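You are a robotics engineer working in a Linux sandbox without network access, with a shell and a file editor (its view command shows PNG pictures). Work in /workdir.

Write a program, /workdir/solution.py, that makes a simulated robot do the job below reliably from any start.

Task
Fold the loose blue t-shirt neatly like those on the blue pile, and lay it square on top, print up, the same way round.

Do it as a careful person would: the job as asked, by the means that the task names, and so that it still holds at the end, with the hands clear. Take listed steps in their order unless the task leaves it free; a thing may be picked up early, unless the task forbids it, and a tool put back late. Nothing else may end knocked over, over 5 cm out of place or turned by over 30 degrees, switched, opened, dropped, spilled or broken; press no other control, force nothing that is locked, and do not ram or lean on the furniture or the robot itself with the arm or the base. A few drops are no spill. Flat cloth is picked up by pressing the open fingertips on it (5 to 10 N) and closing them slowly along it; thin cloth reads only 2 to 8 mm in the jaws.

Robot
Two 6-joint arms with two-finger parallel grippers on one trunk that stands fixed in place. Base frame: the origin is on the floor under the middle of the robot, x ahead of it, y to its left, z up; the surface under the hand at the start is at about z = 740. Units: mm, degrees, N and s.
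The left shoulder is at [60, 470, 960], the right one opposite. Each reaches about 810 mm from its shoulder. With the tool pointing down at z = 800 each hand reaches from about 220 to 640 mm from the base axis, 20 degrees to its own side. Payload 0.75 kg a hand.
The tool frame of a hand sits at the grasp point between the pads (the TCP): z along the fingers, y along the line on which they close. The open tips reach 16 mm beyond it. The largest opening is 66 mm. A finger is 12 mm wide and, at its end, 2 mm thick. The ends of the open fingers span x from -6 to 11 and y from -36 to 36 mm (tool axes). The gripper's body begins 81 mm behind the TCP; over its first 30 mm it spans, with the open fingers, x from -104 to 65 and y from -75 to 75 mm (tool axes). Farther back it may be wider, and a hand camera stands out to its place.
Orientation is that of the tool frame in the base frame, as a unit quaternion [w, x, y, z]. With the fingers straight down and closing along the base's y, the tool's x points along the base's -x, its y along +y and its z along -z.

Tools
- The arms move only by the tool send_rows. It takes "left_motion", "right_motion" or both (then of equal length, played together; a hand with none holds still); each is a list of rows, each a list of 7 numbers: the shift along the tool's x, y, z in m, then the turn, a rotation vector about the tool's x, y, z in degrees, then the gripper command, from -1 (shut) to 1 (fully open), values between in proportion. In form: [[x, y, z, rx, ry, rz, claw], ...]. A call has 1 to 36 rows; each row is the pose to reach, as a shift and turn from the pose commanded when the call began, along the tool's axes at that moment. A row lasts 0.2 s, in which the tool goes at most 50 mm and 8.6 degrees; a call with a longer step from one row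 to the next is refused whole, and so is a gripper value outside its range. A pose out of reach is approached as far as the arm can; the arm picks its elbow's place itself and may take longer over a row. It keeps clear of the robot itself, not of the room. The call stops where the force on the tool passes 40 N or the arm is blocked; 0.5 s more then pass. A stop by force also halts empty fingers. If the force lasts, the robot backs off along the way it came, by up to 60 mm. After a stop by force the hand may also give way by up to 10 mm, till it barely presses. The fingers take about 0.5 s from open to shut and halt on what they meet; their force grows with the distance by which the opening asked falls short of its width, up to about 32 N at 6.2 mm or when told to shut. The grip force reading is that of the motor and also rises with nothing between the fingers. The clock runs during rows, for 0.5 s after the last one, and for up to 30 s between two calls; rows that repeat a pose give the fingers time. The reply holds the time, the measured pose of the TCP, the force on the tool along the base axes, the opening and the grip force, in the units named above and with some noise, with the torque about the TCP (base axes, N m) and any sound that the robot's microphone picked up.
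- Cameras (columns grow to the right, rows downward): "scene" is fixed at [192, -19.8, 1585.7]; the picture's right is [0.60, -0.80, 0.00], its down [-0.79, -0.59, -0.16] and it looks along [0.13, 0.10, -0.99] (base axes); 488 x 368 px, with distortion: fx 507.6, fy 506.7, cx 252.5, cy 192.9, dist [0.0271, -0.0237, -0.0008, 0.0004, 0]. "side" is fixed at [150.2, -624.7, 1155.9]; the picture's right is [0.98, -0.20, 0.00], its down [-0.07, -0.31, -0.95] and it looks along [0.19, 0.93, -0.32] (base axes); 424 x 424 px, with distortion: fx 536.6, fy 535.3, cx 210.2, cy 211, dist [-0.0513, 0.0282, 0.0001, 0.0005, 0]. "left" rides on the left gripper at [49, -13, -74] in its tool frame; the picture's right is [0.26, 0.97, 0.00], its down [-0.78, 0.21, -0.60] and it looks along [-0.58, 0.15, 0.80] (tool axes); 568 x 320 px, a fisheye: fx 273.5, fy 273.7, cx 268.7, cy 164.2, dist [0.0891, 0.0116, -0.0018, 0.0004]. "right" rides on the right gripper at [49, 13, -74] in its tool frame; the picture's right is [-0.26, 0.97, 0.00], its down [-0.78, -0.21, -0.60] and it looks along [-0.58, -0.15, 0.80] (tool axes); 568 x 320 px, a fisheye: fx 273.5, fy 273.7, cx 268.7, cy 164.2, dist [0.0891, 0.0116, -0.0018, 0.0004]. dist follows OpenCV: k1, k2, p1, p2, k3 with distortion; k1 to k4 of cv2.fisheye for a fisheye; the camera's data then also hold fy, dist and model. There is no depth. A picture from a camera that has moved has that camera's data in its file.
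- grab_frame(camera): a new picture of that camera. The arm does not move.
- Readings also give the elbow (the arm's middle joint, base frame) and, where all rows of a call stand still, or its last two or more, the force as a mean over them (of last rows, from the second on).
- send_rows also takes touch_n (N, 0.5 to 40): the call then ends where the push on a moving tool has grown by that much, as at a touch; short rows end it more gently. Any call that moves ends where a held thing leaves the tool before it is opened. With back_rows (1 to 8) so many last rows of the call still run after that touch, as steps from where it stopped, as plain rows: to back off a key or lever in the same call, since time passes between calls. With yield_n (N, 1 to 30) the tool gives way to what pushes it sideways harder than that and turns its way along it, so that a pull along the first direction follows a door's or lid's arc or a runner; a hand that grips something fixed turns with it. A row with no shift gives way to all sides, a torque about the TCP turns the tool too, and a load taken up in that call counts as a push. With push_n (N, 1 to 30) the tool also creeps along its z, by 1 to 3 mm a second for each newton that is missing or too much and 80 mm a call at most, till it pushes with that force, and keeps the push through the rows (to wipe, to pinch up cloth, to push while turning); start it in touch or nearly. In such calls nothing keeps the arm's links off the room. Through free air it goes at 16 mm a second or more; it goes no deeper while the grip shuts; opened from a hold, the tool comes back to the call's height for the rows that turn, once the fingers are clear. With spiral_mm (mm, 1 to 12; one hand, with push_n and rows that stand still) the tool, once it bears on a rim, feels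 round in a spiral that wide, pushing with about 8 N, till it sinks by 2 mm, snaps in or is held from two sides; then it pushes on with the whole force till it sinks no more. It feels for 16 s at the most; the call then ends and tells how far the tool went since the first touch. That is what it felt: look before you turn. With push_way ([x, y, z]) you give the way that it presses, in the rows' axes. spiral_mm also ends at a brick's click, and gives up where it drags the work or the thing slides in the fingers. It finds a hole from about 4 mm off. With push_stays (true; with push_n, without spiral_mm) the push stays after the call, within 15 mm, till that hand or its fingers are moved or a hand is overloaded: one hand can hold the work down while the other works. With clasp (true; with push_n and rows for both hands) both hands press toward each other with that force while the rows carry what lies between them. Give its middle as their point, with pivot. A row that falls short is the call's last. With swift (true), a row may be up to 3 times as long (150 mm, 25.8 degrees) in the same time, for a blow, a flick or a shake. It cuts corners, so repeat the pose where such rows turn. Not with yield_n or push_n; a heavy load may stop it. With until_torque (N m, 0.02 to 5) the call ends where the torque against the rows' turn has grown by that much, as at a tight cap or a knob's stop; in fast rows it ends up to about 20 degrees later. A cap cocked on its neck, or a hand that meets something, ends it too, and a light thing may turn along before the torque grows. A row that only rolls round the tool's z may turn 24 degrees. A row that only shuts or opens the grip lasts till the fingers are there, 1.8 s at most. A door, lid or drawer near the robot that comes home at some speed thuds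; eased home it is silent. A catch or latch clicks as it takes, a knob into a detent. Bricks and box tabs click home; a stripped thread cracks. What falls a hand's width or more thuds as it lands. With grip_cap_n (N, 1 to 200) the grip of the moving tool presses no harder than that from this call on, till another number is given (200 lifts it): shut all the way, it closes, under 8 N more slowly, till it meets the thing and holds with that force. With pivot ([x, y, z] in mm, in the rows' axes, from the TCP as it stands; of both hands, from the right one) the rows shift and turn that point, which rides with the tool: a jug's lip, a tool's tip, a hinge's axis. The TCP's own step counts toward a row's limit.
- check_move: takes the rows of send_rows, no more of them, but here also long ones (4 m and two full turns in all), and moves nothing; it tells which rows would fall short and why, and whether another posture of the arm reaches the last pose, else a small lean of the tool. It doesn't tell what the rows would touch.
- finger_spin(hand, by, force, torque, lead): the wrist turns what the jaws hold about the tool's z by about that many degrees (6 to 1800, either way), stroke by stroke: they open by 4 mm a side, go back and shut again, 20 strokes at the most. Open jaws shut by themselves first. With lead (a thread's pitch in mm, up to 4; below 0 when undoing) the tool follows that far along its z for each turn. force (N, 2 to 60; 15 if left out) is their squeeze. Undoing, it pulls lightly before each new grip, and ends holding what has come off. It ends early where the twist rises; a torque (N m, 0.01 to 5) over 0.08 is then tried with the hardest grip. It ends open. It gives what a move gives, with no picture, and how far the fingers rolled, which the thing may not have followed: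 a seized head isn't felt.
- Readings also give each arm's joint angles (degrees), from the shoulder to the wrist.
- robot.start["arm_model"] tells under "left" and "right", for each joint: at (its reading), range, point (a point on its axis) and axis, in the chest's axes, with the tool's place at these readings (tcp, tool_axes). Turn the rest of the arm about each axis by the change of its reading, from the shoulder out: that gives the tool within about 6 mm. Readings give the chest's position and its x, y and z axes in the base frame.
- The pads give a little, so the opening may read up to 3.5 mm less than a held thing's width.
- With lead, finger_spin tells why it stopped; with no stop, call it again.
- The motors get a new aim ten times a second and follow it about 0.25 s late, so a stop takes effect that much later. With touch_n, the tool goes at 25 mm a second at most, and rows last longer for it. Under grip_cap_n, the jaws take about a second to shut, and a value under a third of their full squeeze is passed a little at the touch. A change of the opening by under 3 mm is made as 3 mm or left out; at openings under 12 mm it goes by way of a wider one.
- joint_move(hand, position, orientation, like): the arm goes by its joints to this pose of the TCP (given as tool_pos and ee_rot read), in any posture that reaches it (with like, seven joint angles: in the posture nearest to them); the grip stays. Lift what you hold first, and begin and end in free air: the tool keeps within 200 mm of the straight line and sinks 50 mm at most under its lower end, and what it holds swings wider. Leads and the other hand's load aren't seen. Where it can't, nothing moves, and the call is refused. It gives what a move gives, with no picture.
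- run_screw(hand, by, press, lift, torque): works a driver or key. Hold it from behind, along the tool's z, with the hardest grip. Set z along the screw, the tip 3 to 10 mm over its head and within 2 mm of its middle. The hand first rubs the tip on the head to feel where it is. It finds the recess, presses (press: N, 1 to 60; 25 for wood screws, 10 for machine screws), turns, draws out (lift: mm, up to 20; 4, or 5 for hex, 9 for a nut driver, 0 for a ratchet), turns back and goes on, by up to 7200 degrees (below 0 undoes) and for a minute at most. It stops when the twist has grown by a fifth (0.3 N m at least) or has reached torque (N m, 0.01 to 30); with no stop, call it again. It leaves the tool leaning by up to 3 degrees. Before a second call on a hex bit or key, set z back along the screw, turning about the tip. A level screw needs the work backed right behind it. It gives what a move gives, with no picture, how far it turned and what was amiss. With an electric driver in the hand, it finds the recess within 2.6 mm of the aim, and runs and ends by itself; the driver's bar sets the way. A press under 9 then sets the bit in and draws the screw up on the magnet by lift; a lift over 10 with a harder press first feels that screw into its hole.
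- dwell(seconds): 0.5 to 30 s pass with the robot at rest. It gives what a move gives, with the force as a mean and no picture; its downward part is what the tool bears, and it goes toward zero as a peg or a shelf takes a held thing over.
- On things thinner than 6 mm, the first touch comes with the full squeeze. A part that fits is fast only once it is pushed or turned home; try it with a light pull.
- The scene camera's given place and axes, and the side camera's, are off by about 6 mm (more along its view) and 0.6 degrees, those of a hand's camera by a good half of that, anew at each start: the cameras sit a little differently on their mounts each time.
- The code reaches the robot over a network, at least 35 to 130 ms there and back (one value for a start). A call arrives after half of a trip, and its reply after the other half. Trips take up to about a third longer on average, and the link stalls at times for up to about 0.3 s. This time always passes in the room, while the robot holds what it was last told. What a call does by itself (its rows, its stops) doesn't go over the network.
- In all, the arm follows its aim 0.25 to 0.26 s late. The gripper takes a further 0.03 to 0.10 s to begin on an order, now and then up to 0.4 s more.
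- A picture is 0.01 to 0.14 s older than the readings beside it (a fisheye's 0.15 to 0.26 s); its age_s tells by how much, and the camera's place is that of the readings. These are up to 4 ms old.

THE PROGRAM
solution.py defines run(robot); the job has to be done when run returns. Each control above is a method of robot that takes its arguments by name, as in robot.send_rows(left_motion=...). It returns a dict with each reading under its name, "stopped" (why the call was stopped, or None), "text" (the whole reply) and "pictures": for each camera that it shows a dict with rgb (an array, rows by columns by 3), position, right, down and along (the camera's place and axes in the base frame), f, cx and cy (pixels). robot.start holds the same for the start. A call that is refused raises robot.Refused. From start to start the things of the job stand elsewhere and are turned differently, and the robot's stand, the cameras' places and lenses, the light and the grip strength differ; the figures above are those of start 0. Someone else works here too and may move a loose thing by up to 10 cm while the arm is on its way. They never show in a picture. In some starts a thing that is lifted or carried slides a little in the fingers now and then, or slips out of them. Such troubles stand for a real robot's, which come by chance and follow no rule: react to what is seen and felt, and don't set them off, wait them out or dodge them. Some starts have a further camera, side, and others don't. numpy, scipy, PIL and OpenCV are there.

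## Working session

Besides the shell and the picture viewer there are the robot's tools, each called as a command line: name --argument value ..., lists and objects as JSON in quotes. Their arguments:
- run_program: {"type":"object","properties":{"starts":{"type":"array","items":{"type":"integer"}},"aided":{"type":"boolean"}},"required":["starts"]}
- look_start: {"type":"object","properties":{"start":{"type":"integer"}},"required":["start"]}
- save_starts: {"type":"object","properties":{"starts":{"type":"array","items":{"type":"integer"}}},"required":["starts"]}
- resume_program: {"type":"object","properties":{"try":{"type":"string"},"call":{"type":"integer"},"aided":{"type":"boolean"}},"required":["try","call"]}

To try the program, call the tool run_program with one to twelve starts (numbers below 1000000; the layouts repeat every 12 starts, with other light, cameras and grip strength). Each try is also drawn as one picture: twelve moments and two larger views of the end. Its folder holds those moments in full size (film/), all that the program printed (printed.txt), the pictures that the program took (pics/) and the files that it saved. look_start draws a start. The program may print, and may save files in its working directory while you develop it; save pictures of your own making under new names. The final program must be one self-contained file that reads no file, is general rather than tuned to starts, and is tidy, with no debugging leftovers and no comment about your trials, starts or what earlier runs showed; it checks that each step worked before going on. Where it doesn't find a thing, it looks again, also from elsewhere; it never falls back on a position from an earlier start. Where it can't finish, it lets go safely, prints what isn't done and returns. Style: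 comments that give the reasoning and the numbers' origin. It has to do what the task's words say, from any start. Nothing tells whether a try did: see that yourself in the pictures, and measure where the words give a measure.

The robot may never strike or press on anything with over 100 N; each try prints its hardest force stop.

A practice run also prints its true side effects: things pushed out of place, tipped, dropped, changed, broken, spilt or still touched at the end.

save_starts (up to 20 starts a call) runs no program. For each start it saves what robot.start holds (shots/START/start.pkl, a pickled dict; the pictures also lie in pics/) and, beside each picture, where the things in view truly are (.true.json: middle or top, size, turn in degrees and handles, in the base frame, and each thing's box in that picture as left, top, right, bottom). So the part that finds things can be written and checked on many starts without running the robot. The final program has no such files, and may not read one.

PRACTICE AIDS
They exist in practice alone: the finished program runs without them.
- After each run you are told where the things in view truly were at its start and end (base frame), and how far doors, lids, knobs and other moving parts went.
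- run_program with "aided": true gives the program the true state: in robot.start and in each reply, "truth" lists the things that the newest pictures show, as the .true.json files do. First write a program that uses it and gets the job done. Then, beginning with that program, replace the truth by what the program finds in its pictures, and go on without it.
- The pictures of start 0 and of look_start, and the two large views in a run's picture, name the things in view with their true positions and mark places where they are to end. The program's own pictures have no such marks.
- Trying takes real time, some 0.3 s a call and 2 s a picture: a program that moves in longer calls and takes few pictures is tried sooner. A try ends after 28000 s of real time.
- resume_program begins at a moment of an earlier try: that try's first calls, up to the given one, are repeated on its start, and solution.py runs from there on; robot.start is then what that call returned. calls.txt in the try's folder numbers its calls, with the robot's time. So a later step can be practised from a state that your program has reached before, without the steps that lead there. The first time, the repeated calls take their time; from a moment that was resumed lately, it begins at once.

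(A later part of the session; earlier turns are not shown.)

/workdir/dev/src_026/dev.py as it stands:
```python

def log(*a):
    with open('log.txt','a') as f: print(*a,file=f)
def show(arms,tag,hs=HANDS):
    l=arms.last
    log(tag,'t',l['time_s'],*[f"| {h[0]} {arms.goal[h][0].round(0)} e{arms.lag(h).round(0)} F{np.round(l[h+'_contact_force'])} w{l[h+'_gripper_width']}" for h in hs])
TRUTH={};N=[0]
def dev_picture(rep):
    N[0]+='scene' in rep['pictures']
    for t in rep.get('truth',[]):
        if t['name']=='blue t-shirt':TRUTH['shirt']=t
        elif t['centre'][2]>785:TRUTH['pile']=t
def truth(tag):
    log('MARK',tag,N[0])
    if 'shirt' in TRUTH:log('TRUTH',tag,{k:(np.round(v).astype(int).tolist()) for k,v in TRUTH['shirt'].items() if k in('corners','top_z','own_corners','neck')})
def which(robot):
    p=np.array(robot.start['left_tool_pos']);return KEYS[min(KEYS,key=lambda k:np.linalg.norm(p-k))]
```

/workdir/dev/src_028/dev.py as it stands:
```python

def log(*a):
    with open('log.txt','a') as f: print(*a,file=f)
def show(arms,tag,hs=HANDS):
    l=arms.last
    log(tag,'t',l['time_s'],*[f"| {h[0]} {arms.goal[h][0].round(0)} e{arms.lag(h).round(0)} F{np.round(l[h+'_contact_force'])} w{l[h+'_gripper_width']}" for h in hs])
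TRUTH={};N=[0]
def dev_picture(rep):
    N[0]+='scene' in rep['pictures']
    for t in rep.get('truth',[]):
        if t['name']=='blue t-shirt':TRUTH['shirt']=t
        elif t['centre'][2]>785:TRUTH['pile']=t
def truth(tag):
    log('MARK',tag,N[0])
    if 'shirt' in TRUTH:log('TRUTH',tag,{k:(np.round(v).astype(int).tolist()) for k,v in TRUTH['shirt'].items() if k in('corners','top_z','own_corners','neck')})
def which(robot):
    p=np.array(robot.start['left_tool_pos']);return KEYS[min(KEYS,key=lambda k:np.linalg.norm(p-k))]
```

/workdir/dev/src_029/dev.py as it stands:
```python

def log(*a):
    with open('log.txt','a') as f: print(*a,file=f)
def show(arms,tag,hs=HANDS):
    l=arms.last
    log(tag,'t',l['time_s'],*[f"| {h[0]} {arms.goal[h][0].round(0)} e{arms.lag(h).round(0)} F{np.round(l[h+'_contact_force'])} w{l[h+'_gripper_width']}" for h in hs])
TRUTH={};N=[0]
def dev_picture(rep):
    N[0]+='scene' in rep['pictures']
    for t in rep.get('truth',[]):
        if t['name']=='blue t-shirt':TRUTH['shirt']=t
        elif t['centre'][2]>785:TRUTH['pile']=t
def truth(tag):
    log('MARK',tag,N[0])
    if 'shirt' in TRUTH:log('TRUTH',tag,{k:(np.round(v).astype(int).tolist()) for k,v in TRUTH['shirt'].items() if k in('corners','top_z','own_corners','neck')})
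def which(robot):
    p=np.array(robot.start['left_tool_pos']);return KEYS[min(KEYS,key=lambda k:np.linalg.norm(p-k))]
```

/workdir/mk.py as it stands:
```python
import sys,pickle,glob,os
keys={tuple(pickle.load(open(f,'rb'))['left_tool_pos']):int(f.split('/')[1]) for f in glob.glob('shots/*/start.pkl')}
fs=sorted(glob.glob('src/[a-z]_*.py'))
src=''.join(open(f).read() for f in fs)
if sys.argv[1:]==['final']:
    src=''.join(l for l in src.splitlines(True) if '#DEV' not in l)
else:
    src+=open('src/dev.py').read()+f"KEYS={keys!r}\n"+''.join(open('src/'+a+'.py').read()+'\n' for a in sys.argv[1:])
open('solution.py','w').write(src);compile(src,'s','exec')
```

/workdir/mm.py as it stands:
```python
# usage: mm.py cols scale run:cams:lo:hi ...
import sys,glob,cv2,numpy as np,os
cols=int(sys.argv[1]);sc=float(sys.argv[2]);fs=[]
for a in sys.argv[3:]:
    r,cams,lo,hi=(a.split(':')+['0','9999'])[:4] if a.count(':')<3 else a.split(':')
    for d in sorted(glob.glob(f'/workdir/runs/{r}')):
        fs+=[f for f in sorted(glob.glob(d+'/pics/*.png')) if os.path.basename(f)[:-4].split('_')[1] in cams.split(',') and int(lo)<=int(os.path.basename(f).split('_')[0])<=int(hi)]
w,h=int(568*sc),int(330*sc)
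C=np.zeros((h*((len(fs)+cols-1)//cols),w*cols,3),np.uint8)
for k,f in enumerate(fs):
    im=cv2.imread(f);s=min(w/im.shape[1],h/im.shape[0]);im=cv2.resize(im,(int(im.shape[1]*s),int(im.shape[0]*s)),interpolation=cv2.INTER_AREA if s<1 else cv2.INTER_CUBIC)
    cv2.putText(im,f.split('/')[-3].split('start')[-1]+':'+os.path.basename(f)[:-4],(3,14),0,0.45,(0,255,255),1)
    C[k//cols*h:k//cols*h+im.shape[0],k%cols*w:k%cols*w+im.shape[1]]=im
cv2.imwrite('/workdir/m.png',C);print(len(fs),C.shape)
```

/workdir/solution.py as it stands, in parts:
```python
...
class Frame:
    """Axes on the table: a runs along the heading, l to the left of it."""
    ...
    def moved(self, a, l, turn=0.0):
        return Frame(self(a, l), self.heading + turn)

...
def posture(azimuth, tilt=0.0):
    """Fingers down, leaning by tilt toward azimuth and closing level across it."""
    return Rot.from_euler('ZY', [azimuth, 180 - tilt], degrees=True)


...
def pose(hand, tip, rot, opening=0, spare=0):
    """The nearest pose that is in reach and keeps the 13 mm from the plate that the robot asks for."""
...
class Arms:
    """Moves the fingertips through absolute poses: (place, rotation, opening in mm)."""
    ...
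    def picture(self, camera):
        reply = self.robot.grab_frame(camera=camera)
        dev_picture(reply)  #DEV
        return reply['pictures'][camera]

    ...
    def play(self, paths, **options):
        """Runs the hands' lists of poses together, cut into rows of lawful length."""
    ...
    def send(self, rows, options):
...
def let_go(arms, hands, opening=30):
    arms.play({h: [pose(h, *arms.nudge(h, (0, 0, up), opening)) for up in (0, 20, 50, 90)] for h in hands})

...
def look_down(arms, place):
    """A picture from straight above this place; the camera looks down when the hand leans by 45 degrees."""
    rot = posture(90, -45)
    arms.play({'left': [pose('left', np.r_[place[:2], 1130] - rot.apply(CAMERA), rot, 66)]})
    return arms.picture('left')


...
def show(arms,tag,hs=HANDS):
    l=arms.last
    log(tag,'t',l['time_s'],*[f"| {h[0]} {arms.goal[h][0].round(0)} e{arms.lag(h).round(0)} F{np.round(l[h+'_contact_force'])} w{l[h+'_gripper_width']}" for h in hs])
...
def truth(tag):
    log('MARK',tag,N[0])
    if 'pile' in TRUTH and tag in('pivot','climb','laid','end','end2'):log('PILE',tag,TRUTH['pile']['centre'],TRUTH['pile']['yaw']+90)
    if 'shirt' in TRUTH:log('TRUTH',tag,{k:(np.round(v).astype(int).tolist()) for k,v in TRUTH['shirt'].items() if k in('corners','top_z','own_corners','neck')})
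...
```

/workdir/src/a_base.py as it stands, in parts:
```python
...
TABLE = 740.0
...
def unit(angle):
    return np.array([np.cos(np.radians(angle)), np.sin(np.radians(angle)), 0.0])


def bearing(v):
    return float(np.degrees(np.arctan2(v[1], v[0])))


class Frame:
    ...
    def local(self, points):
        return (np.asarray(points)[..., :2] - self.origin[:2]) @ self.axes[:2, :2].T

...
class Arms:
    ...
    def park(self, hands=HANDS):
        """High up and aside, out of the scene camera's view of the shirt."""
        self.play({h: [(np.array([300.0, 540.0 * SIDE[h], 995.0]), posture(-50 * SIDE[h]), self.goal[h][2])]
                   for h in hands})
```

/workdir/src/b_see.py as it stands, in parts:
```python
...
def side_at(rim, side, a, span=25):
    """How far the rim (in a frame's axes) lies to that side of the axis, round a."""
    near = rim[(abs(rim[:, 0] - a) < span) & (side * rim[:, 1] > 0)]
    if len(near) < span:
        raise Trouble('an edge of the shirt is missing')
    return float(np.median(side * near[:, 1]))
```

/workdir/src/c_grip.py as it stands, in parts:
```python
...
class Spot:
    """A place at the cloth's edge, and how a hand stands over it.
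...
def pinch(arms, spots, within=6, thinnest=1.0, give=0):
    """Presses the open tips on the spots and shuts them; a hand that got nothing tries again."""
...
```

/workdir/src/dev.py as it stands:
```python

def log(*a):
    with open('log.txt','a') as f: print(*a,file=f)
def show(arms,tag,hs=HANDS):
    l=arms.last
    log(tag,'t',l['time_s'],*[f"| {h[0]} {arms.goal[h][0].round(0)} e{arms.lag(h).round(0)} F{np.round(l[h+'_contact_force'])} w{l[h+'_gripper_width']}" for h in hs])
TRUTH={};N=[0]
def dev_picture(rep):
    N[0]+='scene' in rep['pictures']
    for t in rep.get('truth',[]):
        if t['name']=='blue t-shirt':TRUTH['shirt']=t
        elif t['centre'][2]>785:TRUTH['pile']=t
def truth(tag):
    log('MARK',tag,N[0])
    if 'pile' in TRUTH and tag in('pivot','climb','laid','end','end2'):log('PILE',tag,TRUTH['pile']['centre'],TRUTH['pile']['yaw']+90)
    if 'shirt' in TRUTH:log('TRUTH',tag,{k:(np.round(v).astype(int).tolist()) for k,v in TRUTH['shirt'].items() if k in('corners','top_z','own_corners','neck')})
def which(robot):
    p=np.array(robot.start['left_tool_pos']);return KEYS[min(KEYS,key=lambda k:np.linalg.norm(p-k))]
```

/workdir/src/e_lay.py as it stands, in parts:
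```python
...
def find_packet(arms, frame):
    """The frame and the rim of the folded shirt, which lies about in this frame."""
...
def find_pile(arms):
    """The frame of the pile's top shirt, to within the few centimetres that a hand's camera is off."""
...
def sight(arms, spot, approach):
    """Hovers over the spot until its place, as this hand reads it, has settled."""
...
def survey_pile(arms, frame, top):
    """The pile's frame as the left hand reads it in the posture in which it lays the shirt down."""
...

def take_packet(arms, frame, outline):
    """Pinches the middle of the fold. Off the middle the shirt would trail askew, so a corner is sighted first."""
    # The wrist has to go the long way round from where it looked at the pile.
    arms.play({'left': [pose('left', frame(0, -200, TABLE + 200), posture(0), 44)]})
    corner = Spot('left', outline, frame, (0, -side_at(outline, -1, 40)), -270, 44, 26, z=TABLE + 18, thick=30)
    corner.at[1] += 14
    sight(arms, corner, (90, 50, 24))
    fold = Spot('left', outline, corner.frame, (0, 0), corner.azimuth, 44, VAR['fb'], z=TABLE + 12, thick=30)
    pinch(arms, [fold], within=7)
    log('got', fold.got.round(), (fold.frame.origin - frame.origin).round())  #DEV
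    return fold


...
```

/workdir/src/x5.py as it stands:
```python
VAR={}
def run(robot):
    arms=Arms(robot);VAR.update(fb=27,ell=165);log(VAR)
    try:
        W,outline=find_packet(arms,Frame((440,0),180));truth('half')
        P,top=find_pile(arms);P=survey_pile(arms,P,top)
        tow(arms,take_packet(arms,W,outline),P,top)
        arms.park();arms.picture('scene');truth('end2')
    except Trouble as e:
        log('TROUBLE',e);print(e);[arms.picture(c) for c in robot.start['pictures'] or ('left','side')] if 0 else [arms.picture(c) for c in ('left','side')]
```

View /workdir/m.png

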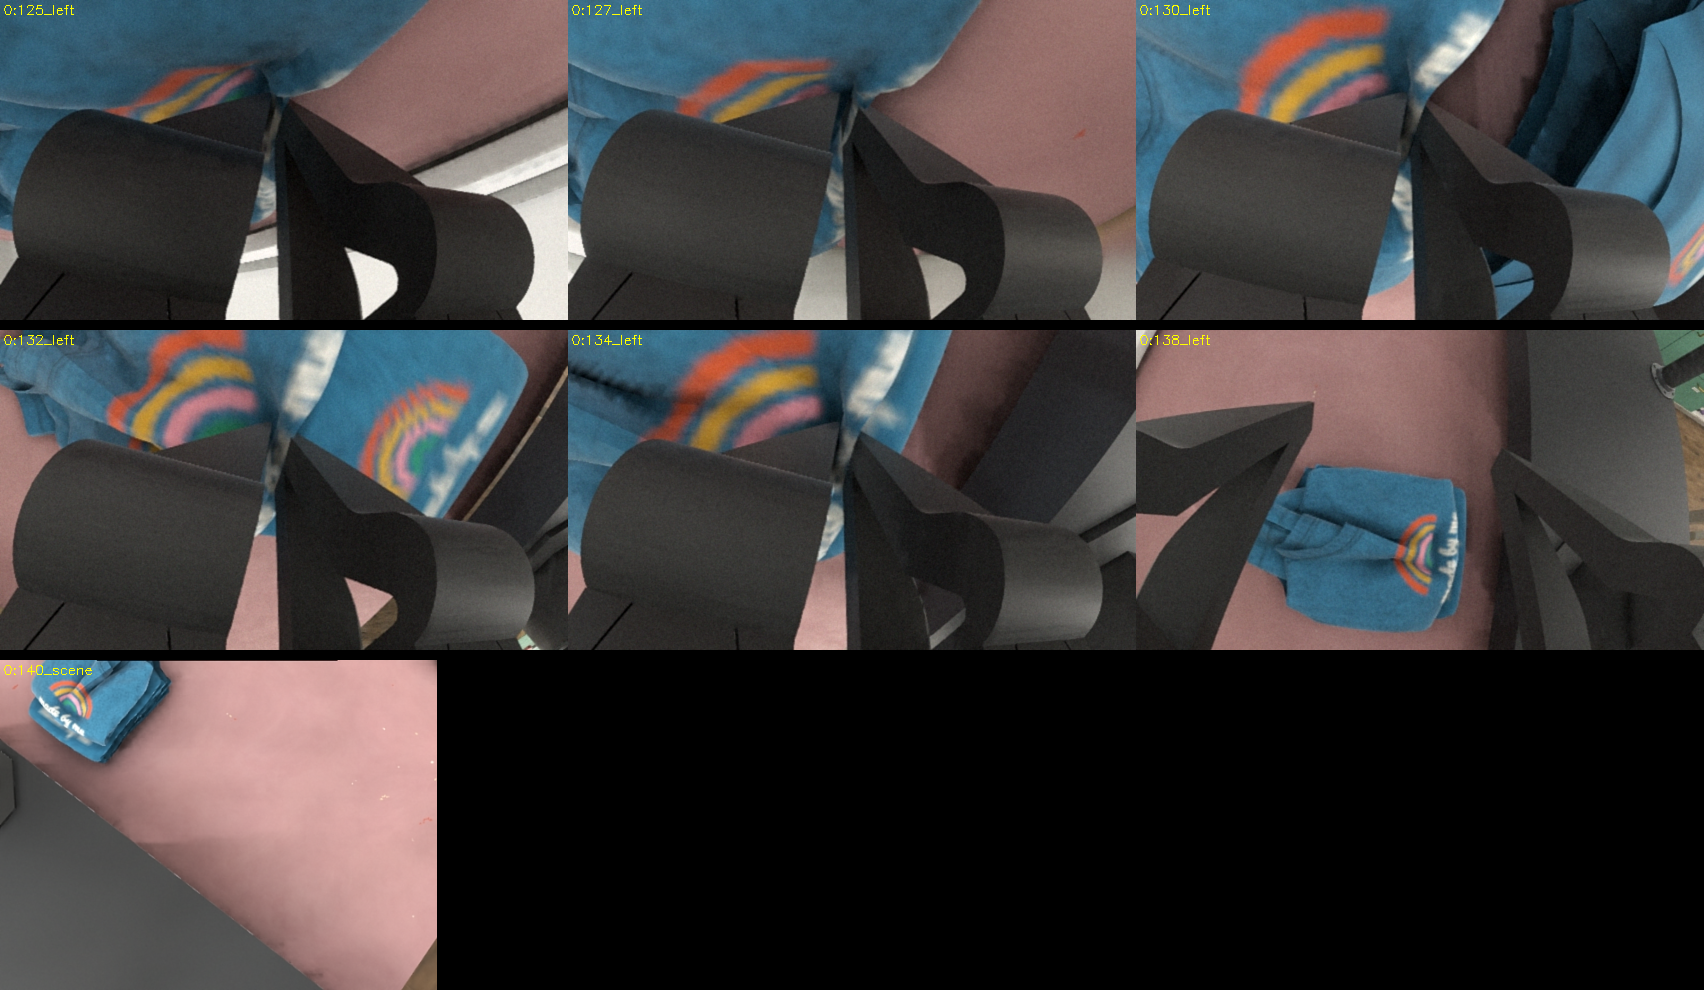

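```bash
cd /workdir && ls runs | awk -F_ '{print $1}' | uniq -c | tr '\n' ' '; grep -l "def tow\|climb" runs/*/solution.py | head -20; for d in $(grep -l "climb" runs/0[012]*/log.txt); do echo $d; grep -E "TRUTH|PILE" $d | cut -c1-240 | tail -8; done | head -70
```

```text
      1 002       1 003       3 004       2 005       1 006       3 007       6 008       1 009       1 010       1 011       1 012       1 013       1 014       8 015       9 016      12 017       8 018       8 019       6 020       1 021       9 022       8 023       8 024       8 025       8 026       8 027       8 028       8 029       6 030       1 031       1 032       1 033       1 034       1 035 runs/012_start8/solution.py
runs/013_start8/solution.py
runs/014_start8/solution.py
runs/030_start0/solution.py
runs/030_start1/solution.py
runs/030_start4/solution.py
runs/030_start5/solution.py
runs/030_start6/solution.py
runs/030_start9/solution.py
runs/031_start0/solution.py
runs/032_start0/solution.py
runs/033_start0/solution.py
runs/034_start0/solution.py
runs/035_start0/solution.py
```

```bash
cd /workdir && cat src/x4.py; ls dev
```

```text
VAR={}
import re
def rows_of(arms,h,poses):
    tip0,rot0,_=arms.goal[h];back,tcp0=rot0.inv(),tip0-rot0.apply(TIP)
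    return [[*(back.apply(tip-rot.apply(TIP)-tcp0)/1000).tolist(),*(back*rot).as_rotvec(degrees=True).tolist(),0.4] for tip,rot in poses]
def probe(arms):
    rng=np.random.default_rng(0);h='left';xs=np.arange(310,170,-4)
    arms.play({h:[(np.array([330,150,900.]),posture(-140,10),48)]})
    for i in range(150):
        az=rng.uniform(-195,-110);t=rng.uniform(0,30);lean=rng.uniform(0,40);z=rng.uniform(725,765)
        rot=Rot.from_rotvec(unit(-72-90)*np.radians(lean))*posture(az,t)
        r=arms.robot.check_move(left_motion=rows_of(arms,h,[(np.array([x,20,z]),rot) for x in xs]))
        with open('raw.txt','a') as f:print(az,t,lean,z,r['text'].replace('\n',' / '),file=f)
    arms.park()
def flip(arms,s,side,travel,az1,way,op):
    start=arms.goal[s.hand][0].copy();start[2]=CLOTH+s.rise+8;F=s.frame
    arms.play({s.hand:[pose(s.hand,start+F.axes[1]*(-side*travel*(1-np.cos(u*np.pi))/2)+[0,0,(15+0.25*travel)*np.sin(u*np.pi)+10*u],posture(F.heading+s.azimuth*(1-u)+az1*u,s.least)) for u in np.linspace(0,1,17)]})
    show(arms,'end',[s.hand])
    if way:brush_off(arms,{s.hand:way*unit(F.heading-90*side)},{s.hand:op},gap=10)
    else:let_go(arms,[s.hand],24)
    arms.park([s.hand])
def run(robot):
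    arms=Arms(robot);k=which(robot)
    try:
        arms.park()
        if k==1:probe(arms)
        F=find_shirt(arms);side=1 if F.origin[1]>0 else -1;h=hand_on(side)
        s=Spot(h,SHIRT,F,(20,166.5*side),(28,157*side),-180*side,44,least=16);s.stand=lambda:None;s.rot=posture(F.heading+s.azimuth,16)
        pinch(arms,[s]);flip(arms,s,side,2*(141-92)-14+10,(-180+(0,15)[k//2%2])*side,(0,30)[k%2],36)
        arms.picture('scene');truth('first')
        cuff=np.array([315,238*side]);s=Spot(h,SHIRT,F,cuff,cuff-11*unit(118*side)[:2],28*side)
        pinch(arms,[s]);flip(arms,s,side,2*(211-92)-14+15,-28*side,42,36)
        arms.picture('scene');truth('second')
    except Trouble as e:
        log('TROUBLE',e);print(e)
d_hemfirst.py
e1.py
e10.py
e11.py
e2.py
e3.py
e4.py
e5.py
e6.py
e7.py
e8.py
e9.py
f1.py
kin.py
lib0.py
lib1.py
lib2.py
r.py
see.py
src_026
src_028
src_029
src_twopoint
```

```bash
cd /workdir && for r in 012 013 014; do echo "=== $r"; awk '/^def run/,0' runs/${r}_start8/solution.py | head -45 | cut -c1-230; cat runs/${r}_start8/log.txt runs/${r}_start8/printed.txt 2>/dev/null| tail -14 | cut -c1-260; done 2>&1 | head -130
```

```text
=== 012
def run(robot): hang(Bot(robot),W0,Pf0)

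KEYS={(332.4, 118.1, 1005.9): 3, (373.0, 186.6, 1009.3): 8, (280.9, 64.9, 1063.3): 5, (280.5, 68.2, 1061.9): 17, (315.0, 159.9, 1064.0): 9, (261.2, 124.5, 1069.3): 2, (330.5, 123.6, 987.4): 11, (319.5, 150.0, 1034.0): 13, (392.7, 
def which(robot):
    p=np.array(robot.start['left_tool_pos']);return KEYS[min(KEYS,key=lambda k:np.linalg.norm(p-k))]
(10.0, -86.0, 10.0)
near t 76.0  | l [412. -37. 762.] e[ 2.  7. -3.] F[-11.  12.   8.] w40.6 0.7
down t 76.7  | l [412. -37. 758.] e[3. 5. 1.] F[-7.  8. 10.] w40.9 0.9
down t 77.5  | l [412. -37. 755.] e[3. 4. 3.] F[-6.  7. 12.] w40.9 1.1
shut t 84.4  | l [412. -37. 755.] e[-1. -1.  3.] F[ 1. -5. 11.] w7.8 7.2
up t 86.4  | l [ 345.  -41. 1006.] e[  4.   6. -31.] F[ 1. -2. -6.] w4.0 23.3
over t 92.8  | l [ 573.  451. 1061.] e[ 2.  3. -4.] F[ 7. -0.  5.] w3.4 23.2
brush t 94.9  | l [452. 404. 901.] e[ 3.  5. -5.] F[11. -2. -1.] w3.4 22.7
laid t 96.8  | l [310. 350. 838.] e[ 3.  6. -4.] F[ 7. -2. -2.] w3.4 23.1
{'name': 'blue t-shirt', 'centre': [407.0, 380.0, 821.0], 'corners': [[327.0, 284.0, 821.0], [503.0, 297.0, 813.0], [530.0, 458.0, 807.0], [322.0, 440.0, 818.0]], 'top_z': 851.0, 'own_corners': [[530.0, 458.0, 807.0], [499.0, 403.0, 817.0], [410.0, 417.0, 827.
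=== 013
def run(robot): tow(Bot(robot),W0,Pf0)

KEYS={(332.4, 118.1, 1005.9): 3, (373.0, 186.6, 1009.3): 8, (280.9, 64.9, 1063.3): 5, (280.5, 68.2, 1061.9): 17, (315.0, 159.9, 1064.0): 9, (261.2, 124.5, 1069.3): 2, (330.5, 123.6, 987.4): 11, (319.5, 150.0, 1034.0): 13, (392.7, 
def which(robot):
    p=np.array(robot.start['left_tool_pos']);return KEYS[min(KEYS,key=lambda k:np.linalg.norm(p-k))]
(10.0, -86.0, 10.0)
near t 75.9  | l [412. -37. 762.] e[ 3.  7. -2.] F[-9.  9.  8.] w40.6 0.5
down t 76.7  | l [412. -37. 757.] e[4. 5. 2.] F[ 0. -1.  9.] w40.6 0.9
down t 77.5  | l [412. -37. 754.] e[4. 5. 5.] F[-8. 11. 15.] w40.9 1.1
shut t 84.7  | l [412. -37. 754.] e[ 1. -1.  6.] F[-1. -1. 12.] w8.4 10.1
tow t 88.4  | l [670. 244. 781.] e[ -1.   8. -12.] F[-1. -0.  0.] w6.2 4.9
tow t 91.9  | l [682. 654. 781.] e[-0.  5. -3.] F[-7. -2.  3.] w5.9 4.4
pivot t 96.3  | l [527. 433. 876.] e[-1.  5. -3.] F[-11.   1.  -1.] w5.3 2.3
brush t 97.9  | l [424. 393. 864.] e[ 2.  4. -7.] F[10. -2. -4.] w5.3 3.0
laid t 99.7  | l [310. 350. 838.] e[ 3.  6. -3.] F[ 8. -4. -3.] w5.3 2.7
{'name': 'blue t-shirt', 'centre': [399.0, 376.0, 817.0], 'corners': [[323.0, 276.0, 826.0], [527.0, 322.0, 807.0], [487.0, 488.0, 806.0], [292.0, 432.0, 809.0]], 'top_z': 844.0, 'own_corners': [[486.0, 451.0, 808.0], [512.0, 358.0, 808.0], [390.0, 414.0, 819.
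=== 014
def run(robot): tow1(Bot(robot),W0,Pf0)

KEYS={(332.4, 118.1, 1005.9): 3, (373.0, 186.6, 1009.3): 8, (280.9, 64.9, 1063.3): 5, (280.5, 68.2, 1061.9): 17, (315.0, 159.9, 1064.0): 9, (261.2, 124.5, 1069.3): 2, (330.5, 123.6, 987.4): 11, (319.5, 150.0, 1034.0): 13, (392.7, 
def which(robot):
    p=np.array(robot.start['left_tool_pos']);return KEYS[min(KEYS,key=lambda k:np.linalg.norm(p-k))]
(10.0, -86.0, 10.0)
near t 76.0  | l [412. -37. 762.] e[ 2.  6. -3.] F[-10.  12.   9.] w40.6 0.2
down t 76.8  | l [412. -37. 758.] e[3. 5. 1.] F[0. 1. 9.] w40.6 1.0
down t 77.6  | l [412. -37. 754.] e[4. 3. 4.] F[ 0. -1. 12.] w40.9 1.1
shut t 84.5  | l [412. -37. 754.] e[-0. -1.  4.] F[-0. -1. 12.] w8.4 9.0
tow t 91.0  | l [691. 657. 781.] e[-3.  9. -4.] F[-20.  -6.   3.] w5.9 2.6
{'name': 'blue t-shirt', 'centre': [685.0, 584.0, 756.0], 'corners': [[758.0, 469.0, 749.0], [773.0, 670.0, 754.0], [615.0, 683.0, 763.0], [589.0, 486.0, 754.0]], 'top_z': 786.0, 'own_corners': [[745.0, 480.0, 746.0], [608.0, 489.0, 747.0], [724.0, 579.0, 763.
pivot t 95.2  | l [536. 436. 781.] e[-3.  6. -4.] F[-8.  1.  0.] w3.4 23.2
{'name': 'blue t-shirt', 'centre': [607.0, 476.0, 757.0], 'corners': [[552.0, 372.0, 769.0], [736.0, 432.0, 751.0], [675.0, 595.0, 748.0], [491.0, 510.0, 753.0]], 'top_z': 792.0, 'own_corners': [[671.0, 578.0, 746.0], [724.0, 452.0, 747.0], [593.0, 514.0, 763.
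brush t 97.1  | l [452. 404. 861.] e[ 2.  6. -8.] F[11. -2. -3.] w3.4 22.8
{'name': 'blue t-shirt', 'centre': [529.0, 428.0, 794.0], 'corners': [[481.0, 338.0, 851.0], [636.0, 360.0, 751.0], [594.0, 529.0, 745.0], [429.0, 481.0, 815.0]], 'top_z': 869.0, 'own_corners': [[589.0, 512.0, 746.0], [626.0, 381.0, 746.0], [517.0, 467.0, 791.
laid t 99.1  | l [303. 347. 838.] e[ 3.  6. -6.] F[ 8. -3. -3.] w3.4 23.2
{'name': 'blue t-shirt', 'centre': [390.0, 374.0, 817.0], 'corners': [[322.0, 273.0, 817.0], [521.0, 324.0, 803.0], [477.0, 486.0, 807.0], [282.0, 425.0, 817.0]], 'top_z': 842.0, 'own_corners': [[475.0, 458.0, 808.0], [505.0, 352.0, 808.0], [380.0, 413.0, 819.
```

```bash
cd /workdir && awk '/^def (tow|tow1|grab|take)/,/^def run/' runs/014_start8/solution.py | cut -c1-220 | head -70; python - <<'E'
import cv2,numpy as np
ims=[cv2.imread(f'runs/{r}_start8/film.png')[600:] for r in('013','014')]
cv2.imwrite('m.png',np.vstack(ims))
E
```

```text
def grab(b,W,opening=40,a0=-5):
    h='left';p=W(a0,0);o=pinch_ori(h,p,W.ang-90,span=0);log(o)
    pinch(b,{h:(p,ori(*o[1:]))},opening,snap=True)
def finish(b):
    release(b,['left'],30)
    b.go(left=([300,400,1040],ori(0,0)));b.snap('left')
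    b.go(left=([300,680,1010],ori(-30,0)));b.snap('scene','side','left');log(shirt(b.last))
def hang(b,W,Pf,L=230):
    h='left';grab(b,W)
    b.play({h:rows(h,[(W(a,0,z),W.ang-90) for a,z in ((-5,790),(-10,830),(-25,870),(-45,910),(-60,950),(-70,990))])});b.show('up',[h]);b.snap('scene','side')
    t0=W(-70,0,990);t1=Pf(L+60,0,1045);P=[]
    for u in np.linspace(0,1,25)[1:]:
        tip=t0+(t1-t0)*u;tip[2]=min(1045,990+u*250);P.append((tip,(1-u)*(W.ang-90)+u*(Pf.ang+90)))
    b.play({h:rows(h,P)});b.show('over',[h]);b.snap('scene','side')
    P=rows(h,[(Pf(a,0,z),Pf.ang+90) for a,z in ((L+60,1010),(L+55,980),(L+45,950),(L+20,930),(L-10,915),(L-40,900),(L-70,885),(L-100,870),(L-130,855),(L-160,842),(L-185,832),(25,826),(8,822))])
    b.play({h:P[:7]});b.show('brush',[h]);b.snap('scene','side')
    b.play({h:P[7:]});b.show('laid',[h]);b.snap('scene','side')
    finish(b)
def tow(b,W,Pf,L=230,ell=165):
    h='left';grab(b,W)
    A0=W(-ell,0)[:2];th0=np.radians(W.ang);A2=Pf(L+ell+10,0)[:2];d=lambda t:np.array([np.cos(t),np.sin(t)])
    A1=A0+d(th0)*200;M=np.array([A2[0]-10,A2[1]-260])
    # axle path: smooth curve
    ts=np.linspace(0,1,30)[1:,None];B=(1-ts)**3*A0+3*ts*(1-ts)**2*(A0+d(th0)*260)+3*ts**2*(1-ts)*(A2-[0,330])+ts**3*A2
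    th=np.unwrap(np.arctan2(*np.gradient(B,axis=0).T[::-1]))
    P=[(np.r_[a+ell*d(t),765],np.degrees(t)-90) for a,t in zip(B,th)]
    b.play({h:rows(h,P[:15])});b.show('tow',[h]);b.snap('scene','side')
    b.play({h:rows(h,P[15:])});b.show('tow',[h]);b.snap('scene','side','left')
    P=[(np.r_[A2+ell*d(t),765+95*min(1,1.3*u)],np.degrees(t)-90) for u,t in zip(np.linspace(0,1,15),np.linspace(th[-1],np.radians(Pf.ang+180),15))]
    b.play({h:rows(h,P)});b.show('pivot',[h]);b.snap('scene','side','left')
    P=rows(h,[(Pf(a,0,z),Pf.ang+90) for a,z in ((L-10,860),(L-40,860),(L-70,855),(L-100,848),(L-130,840),(L-160,832),(L-185,826),(25,824),(8,822))])
    b.play({h:P[:4]});b.show('brush',[h]);b.snap('scene','side')
    b.play({h:P[4:]});b.show('laid',[h]);b.snap('scene','side')
    finish(b)
W0=mkframe((417,-37),4);Pf0=mkframe(mkframe((408,385),21)(-112,0),21)
def finish(b):
    release(b,['left'],30)
    c=Pf0(112,0)
    for az,t in ((90,-45),):
        R=ori(az,t);cam=np.r_[c[:2],1130];b.go(left=(cam-R.apply([49,-13,-74]),R,1.0));b.snap('left')
    log(shirt(b.last),pile(b.r.start))
def tow1(b,W,Pf,L=230,ell=165):
    h='left';grab(b,W)
    A0=W(-ell,0)[:2];th0=np.radians(W.ang);A2=Pf(L+ell+20,0)[:2];d=lambda t:np.array([np.cos(t),np.sin(t)])
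    ts=np.linspace(0,1,30)[1:,None];B=(1-ts)**3*A0+3*ts*(1-ts)**2*(A0+d(th0)*260)+3*ts**2*(1-ts)*(A2-[0,330])+ts**3*A2
    th=np.unwrap(np.arctan2(*np.gradient(B,axis=0).T[::-1]))
    P=[(np.r_[a+ell*d(t),765],np.degrees(t)-90) for a,t in zip(B,th)]
    b.play({h:rows(h,P)});b.show('tow',[h]);b.snap('left');log(shirt(b.last))
    P=[(np.r_[A2+ell*d(t),765],np.degrees(t)-90) for u,t in zip(np.linspace(0,1,15),np.linspace(th[-1],np.radians(Pf.ang+180),15))]
    b.play({h:rows(h,P)});b.show('pivot',[h]);b.snap('scene','left');log(shirt(b.last))
    P=rows(h,[(Pf(a,0,z),Pf.ang+90) for a,z in ((L+18,795),(L+12,825),(L,850),(L-20,855),(L-45,850),(L-70,845),(L-100,838),(L-130,832),(L-160,828),(L-185,826),(25,824),(0,822))])
    b.play({h:P[:6]});b.show('brush',[h]);b.snap('scene','left');log(shirt(b.last))
    b.play({h:P[6:]});b.show('laid',[h])
    finish(b)
def tow2(b,W,Pf,L=230,ell=165):
    h='left';p=W(-5,0);R=lean(h,np.r_[p[:2],735],ori(W.ang+90,0));b.go(left=([350,200,950],ori(30,0)));pinch(b,{h:(p,R)},40)
    d=lambda t:np.array([np.cos(t),np.sin(t)]);A0=W(-ell,0)[:2];th0=np.radians(W.ang)
    A1=A0+d(th0)*200
    P=[(np.r_[A0+(A1-A0)*u+ell*d(th0),765],W.ang+90) for u in np.linspace(0,1,8)]
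    P+=[(np.r_[A1+ell*d(t),765],np.degrees(t)+90) for t in np.linspace(th0,np.radians(Pf.ang-180),22)]
    b.play({h:rows(h,P)});b.show('pivot',[h])
    release(b,[h],30);park(b);b.snap('scene');log(shirt(b.last))

def run(robot): tow1(Bot(robot),W0,Pf0)
```

View /workdir/m.png

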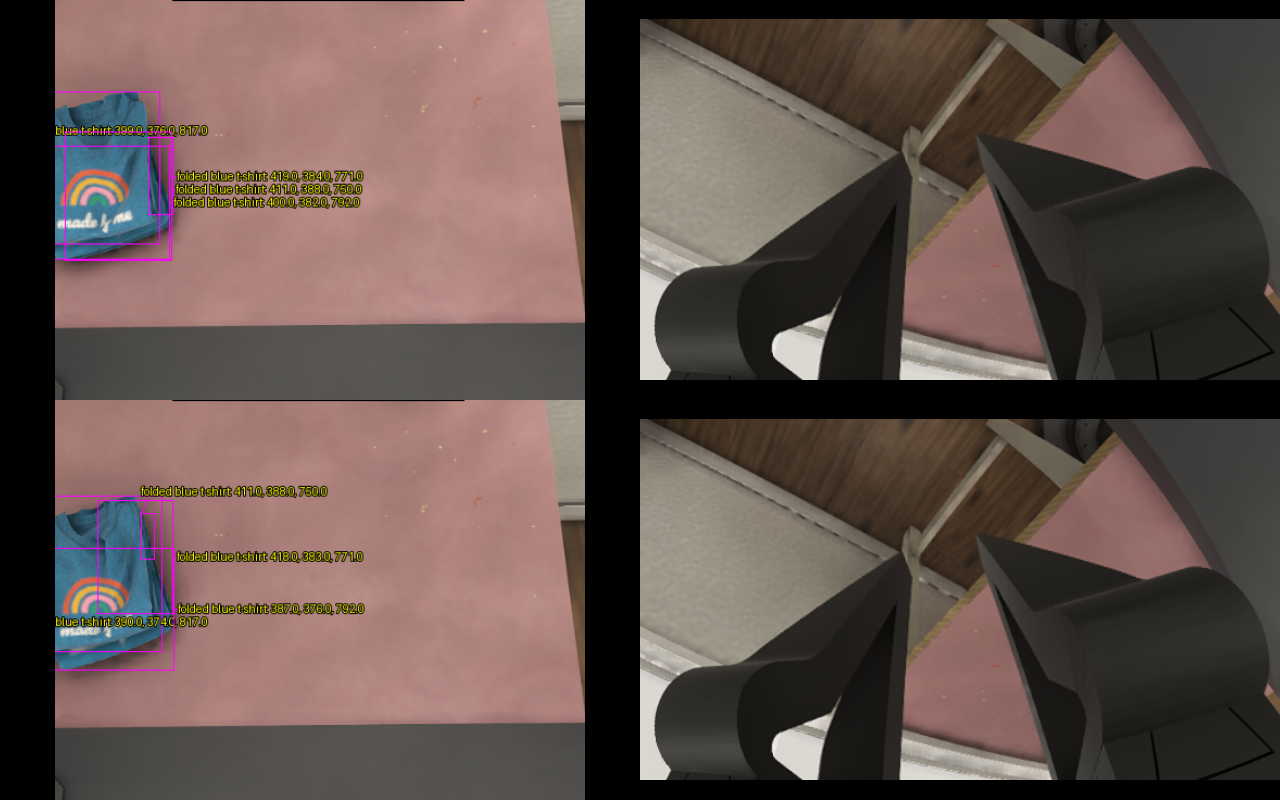

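```bash
cd /workdir && tail -18 runs/035_start0/calls.txt | head -12; cat > src/x6.py <<'E'
VAR={}
def run(robot):
    arms=Arms(robot);arms.goal['left']=(np.array([515,419,765.]),posture(93.9),0)
    pile=Frame((259,496),3.9).moved(0,-94.5);top=802
    climb=CLIMB
    path = [pose('left', pile(a, 0, top + up), posture(pile.heading + 90)) for a, up in climb]
    if SWIFT:arms.send({'left':path},dict(swift=True))
    else:arms.play({'left': path})
    show(arms,'laid');let_go(arms, ['left'], 34)
    look_down(arms, pile(115, 0)); truth('end');arms.picture('side')
E
cat > ex.sh <<'E'
# usage: sh ex.sh file "python lines"
python mk.py $1 && echo "$2" >> solution.py
E
sh ex.sh x6 "SWIFT=0;CLIMB=[(247,-5),(238,18),(215,25),(175,25),(135,25),(95,25),(55,22),(20,20),(0,18)]"
```

```text
101 116.7 s send_rows
102 118.7 s send_rows
103 121.3 s send_rows
104 121.4 s grab_frame
105 121.5 s grab_frame
106 126.1 s send_rows
107 126.1 s grab_frame
108 130.6 s send_rows
109 130.6 s grab_frame
110 132.4 s send_rows
111 132.5 s grab_frame
112 134.3 s send_rows
```

resume_program --try "035_start0" --call 109 --aided true

```text
start 0: the program ran to its end; ended at 137 s after 5 calls; force stops 0; side effects: none; picture: runs/036_start0/film.png
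truly, at the start (base frame, mm): blue t-shirt middle [457.0, -1.0, 742.0], its own corners (two of the hem, then the upper outer ends) [[304.0, -242.0, 742.0], [180.0, 67.0, 742.0], [469.0, 276.0, 743.0], [657.0, -192.0, 743.0]], the middle of its top edge [645.0, 75.0, 742.0], 100% lying open; folded blue t-shirt middle [363.0, 419.0, 792.0], turned -88.0 degrees; folded blue t-shirt middle [376.0, 420.0, 771.0], turned -87.0 degrees; folded blue t-shirt middle [369.0, 423.0, 750.0], turned -90.0 degrees
truly, at the end (base frame, mm): blue t-shirt middle [355.0, 421.0, 818.0], its own corners (two of the hem, then the upper outer ends) [[465.0, 415.0, 822.0], [469.0, 425.0, 774.0], [315.0, 398.0, 808.0], [331.0, 448.0, 812.0]], the middle of its top edge [424.0, 404.0, 817.0], 23% lying open; folded blue t-shirt middle [305.0, 411.0, 792.0], turned -86.0 degrees; folded blue t-shirt middle [345.0, 416.0, 771.0], turned -87.0 degrees; folded blue t-shirt middle [353.0, 420.0, 750.0], turned -90.0 degrees
```

```bash
cd /workdir; sh ex.sh x6 "SWIFT=1;CLIMB=[(247,-5),(238,30),(205,45),(120,40),(40,25),(0,18),(0,18)]"
```

```text
(no output)
```

resume_program --try "035_start0" --call 109 --aided true

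```text
start 0: the program ran to its end; ended at 136 s after 5 calls; force stops 0; side effects: none; picture: runs/037_start0/film.png
truly, at the start (base frame, mm): blue t-shirt middle [457.0, -1.0, 742.0], its own corners (two of the hem, then the upper outer ends) [[304.0, -242.0, 742.0], [180.0, 67.0, 742.0], [469.0, 276.0, 743.0], [657.0, -192.0, 743.0]], the middle of its top edge [645.0, 75.0, 742.0], 100% lying open; folded blue t-shirt middle [363.0, 419.0, 792.0], turned -88.0 degrees; folded blue t-shirt middle [376.0, 420.0, 771.0], turned -87.0 degrees; folded blue t-shirt middle [369.0, 423.0, 750.0], turned -90.0 degrees
truly, at the end (base frame, mm): blue t-shirt middle [355.0, 418.0, 820.0], its own corners (two of the hem, then the upper outer ends) [[467.0, 403.0, 835.0], [475.0, 424.0, 791.0], [313.0, 397.0, 808.0], [332.0, 448.0, 811.0]], the middle of its top edge [424.0, 391.0, 823.0], 23% lying open; folded blue t-shirt middle [337.0, 416.0, 792.0], turned -88.0 degrees; folded blue t-shirt middle [367.0, 419.0, 771.0], turned -87.0 degrees; folded blue t-shirt middle [364.0, 422.0, 750.0], turned -90.0 degrees
```

```bash
cd /workdir; for r in 036 037; do cat runs/${r}_*/log.txt | cut -c1-250 | grep -v MARK; done; python mm.py 2 1 "036*:left,side:0:999" "037*:left,side:0:999"
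```

```text
laid t 133.0 | l [265. 402. 820.] e[ 6.  2. -0.] F[ 8. -2. -2.] w3.2 | r [ 299. -537.  991.] e[ 0. -0.  0.] F[ 0. -0. -1.] w34.0
PILE end [305.0, 411.0, 792.0] 4.0
TRUTH end {'corners': [[277, 329, 815], [484, 409, 781], [471, 471, 806], [281, 504, 813]], 'top_z': 852, 'own_corners': [[465, 415, 822], [469, 425, 774], [315, 398, 808], [331, 448, 812]], 'neck': [424, 404, 817]}
laid t 132.6 | l [265. 402. 820.] e[ 4.  1. -1.] F[ 8. -3. -4.] w3.2 | r [ 299. -537.  991.] e[0. 0. 0.] F[ 0.  0. -1.] w34.0
PILE end [337.0, 416.0, 792.0] 2.0
TRUTH end {'corners': [[278, 327, 815], [488, 405, 797], [436, 494, 809], [283, 502, 818]], 'top_z': 850, 'own_corners': [[467, 403, 835], [475, 424, 791], [313, 397, 808], [332, 448, 811]], 'neck': [424, 391, 823]}
6 (990, 1136, 3)
```

View /workdir/m.png

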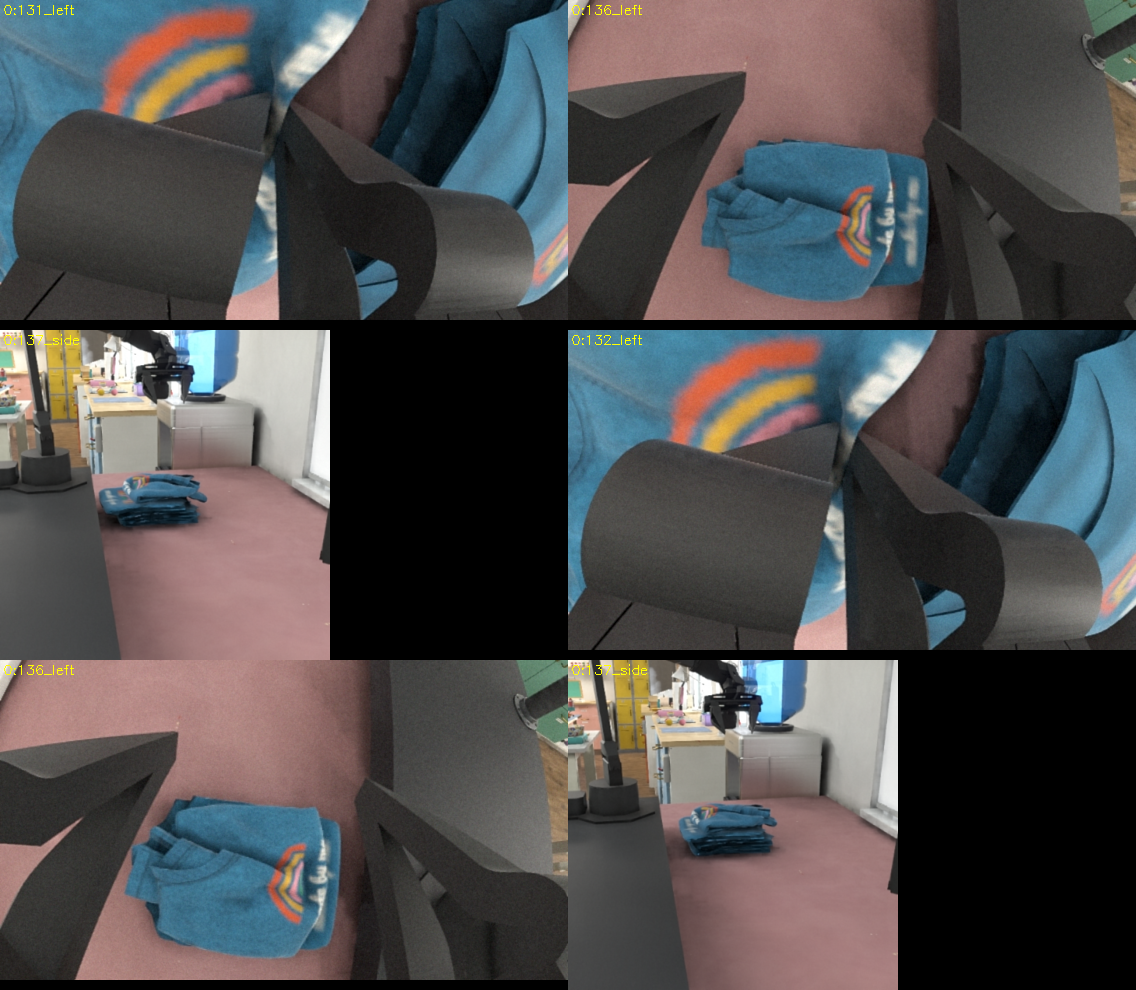

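```bash
cd /workdir && cp -r src dev/src_037 && python - <<'E'
s=open('src/e_lay.py').read()
s=s[:s.index('def take_packet')]+'''def take_side(arms, hand, frame, rim):
    """Pinches both halves at the shirt's left side, abreast of the middle of its weight."""
    azimuth = -180 * round(frame.heading / 180)
    if hand == 'left':
        corner = Spot(hand, rim, frame, (0, side_at(rim, 1, 30)), azimuth, 44, 26, z=TABLE + 18, thick=30)
        corner.at[0] += 30
        sight(arms, corner, (90, 50, 24))
        frame = corner.frame
    grip = Spot(hand, rim, frame, (VAR['bal'], side_at(rim, 1, VAR['bal'])), azimuth, VAR['so'], VAR['sb'], z=TABLE + 12, thick=30)
    pinch(arms, [grip], within=7)
    log('got', grip.got.round(), (grip.frame.origin - frame.origin).round())  #DEV
    return grip


def towing(grip, axle, travel, z):
    return pose(grip.hand, axle + VAR['ell'] * unit(travel) + [0, 0, z], posture(travel - 90 + grip.azimuth), spare=35)


def turn_round(arms, frame, rim):
    grip = take_side(arms, 'right', frame, rim)
    begun, low = grip.frame.heading + 90, TABLE + 25
    start = grip.frame(*grip.got) + (8 - VAR['ell']) * unit(begun)
    pull = np.clip(start[1] + 25, 0, 120)
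    path = [towing(grip, start + pull * u * unit(begun), begun, low) for u in np.linspace(0, 1, 4)]
    axle = start + pull * unit(begun)
    arms.play({'right': path + [towing(grip, axle, travel, low) for travel in np.linspace(begun, 450, 25)]})
    show(arms, 'turned', ['right']); arms.picture('scene'); truth('turned')  #DEV
    let_go(arms, ['right'], 40)
    arms.park(['right'])
    return Frame(axle, 0).moved(-VAR['bal'], VAR['ell'] - 85)


def tow(arms, grip, pile, top):
    ell, low = VAR['ell'], TABLE + 25
    begun, arrive = grip.frame.heading + 90, pile.heading + 90
    start, end = grip.frame(*grip.got) + (8 - ell) * unit(begun), pile(VAR['bal'] + 6, VAR['fin'] - ell)
    u = np.linspace(0, 1, 200)[:, None]
    span = np.linalg.norm(end - start)
    axle = ((1 - u) ** 3 * start + 3 * u * (1 - u) ** 2 * (start + 0.2 * span * unit(begun))
            + 3 * u ** 2 * (1 - u) * (end - 0.6 * span * unit(arrive)) + u ** 3 * end)
    travel = np.array([bearing(step) for step in np.gradient(axle, axis=0)])
    across = pile.local(axle + ell * np.array([unit(t) for t in travel]))[:, 1]
    heights = np.interp(across, *np.transpose(VAR['climb']))
    length = np.r_[0, np.cumsum(np.hypot(np.linalg.norm(np.diff(axle, axis=0), axis=1), np.diff(heights)))]
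    picks = np.searchsorted(length, np.linspace(0, length[-1] - 1e-6, 2 + int(length[-1] / 28)))
    path = [towing(grip, axle[i], travel[i], top + heights[i]) for i in picks]
    def mark(t): show(arms, t, ['left']); arms.picture('scene'); arms.picture('left'); truth(t)  #DEV
    cut = np.searchsorted(across[picks], VAR['climb'][0][0])
    arms.play({'left': path[:cut]}); mark('pivot')
    arms.play({'left': path[cut:]}); mark('laid')
    let_go(arms, ['left'], 40)
    look_down(arms, pile(115, 0)); truth('end')
'''
open('src/e_lay.py','w').write(s)
open('src/x5.py','w').write('''VAR={}
def run(robot):
    arms=Arms(robot);VAR.update(bal=95,so=50,sb=32,ell=145,fin=85,climb=[(-150,-37),(-125,5),(-105,40),(-85,50),(-60,48),(0,32),(50,22),(85,18)]);VAR.update(OVER);log(VAR)
    try:
        W,rim=find_packet(arms,Frame((440,0),180));truth('half')
        W=turn_round(arms,W,rim)
        P,top=find_pile(arms);P=survey_pile(arms,P,top);arms.park(['left'])
        W,rim=find_packet(arms,W);truth('round')
        tow(arms,take_side(arms,'left',W,rim),P,top)
        arms.park();arms.picture('scene');truth('end2')
    except Trouble as e:
        log('TROUBLE',e);print(e)
OVER={}
''')
E
python mk.py x5
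```

```text
(no output)
```

resume_program --try "030_start0" --call 80 --aided true

```text
start 0: the program ran to its end; ended at 152 s after 42 calls; force stops 0; side effects: none; picture: runs/038_start0/film.png
truly, at the start (base frame, mm): blue t-shirt middle [457.0, -1.0, 742.0], its own corners (two of the hem, then the upper outer ends) [[304.0, -242.0, 742.0], [180.0, 67.0, 742.0], [469.0, 276.0, 743.0], [657.0, -192.0, 743.0]], the middle of its top edge [645.0, 75.0, 742.0], 100% lying open; folded blue t-shirt middle [363.0, 419.0, 792.0], turned -88.0 degrees; folded blue t-shirt middle [376.0, 420.0, 771.0], turned -87.0 degrees; folded blue t-shirt middle [369.0, 423.0, 750.0], turned -90.0 degrees
truly, at the end (base frame, mm): blue t-shirt middle [369.0, 339.0, 788.0], its own corners (two of the hem, then the upper outer ends) [[465.0, 230.0, 750.0], [360.0, 160.0, 747.0], [313.0, 295.0, 748.0], [419.0, 417.0, 803.0]], the middle of its top edge [457.0, 413.0, 804.0], 38% lying open; folded blue t-shirt middle [363.0, 425.0, 792.0], turned -89.0 degrees; folded blue t-shirt middle [376.0, 420.0, 771.0], turned -87.0 degrees; folded blue t-shirt middle [369.0, 423.0, 750.0], turned -90.0 degrees
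```

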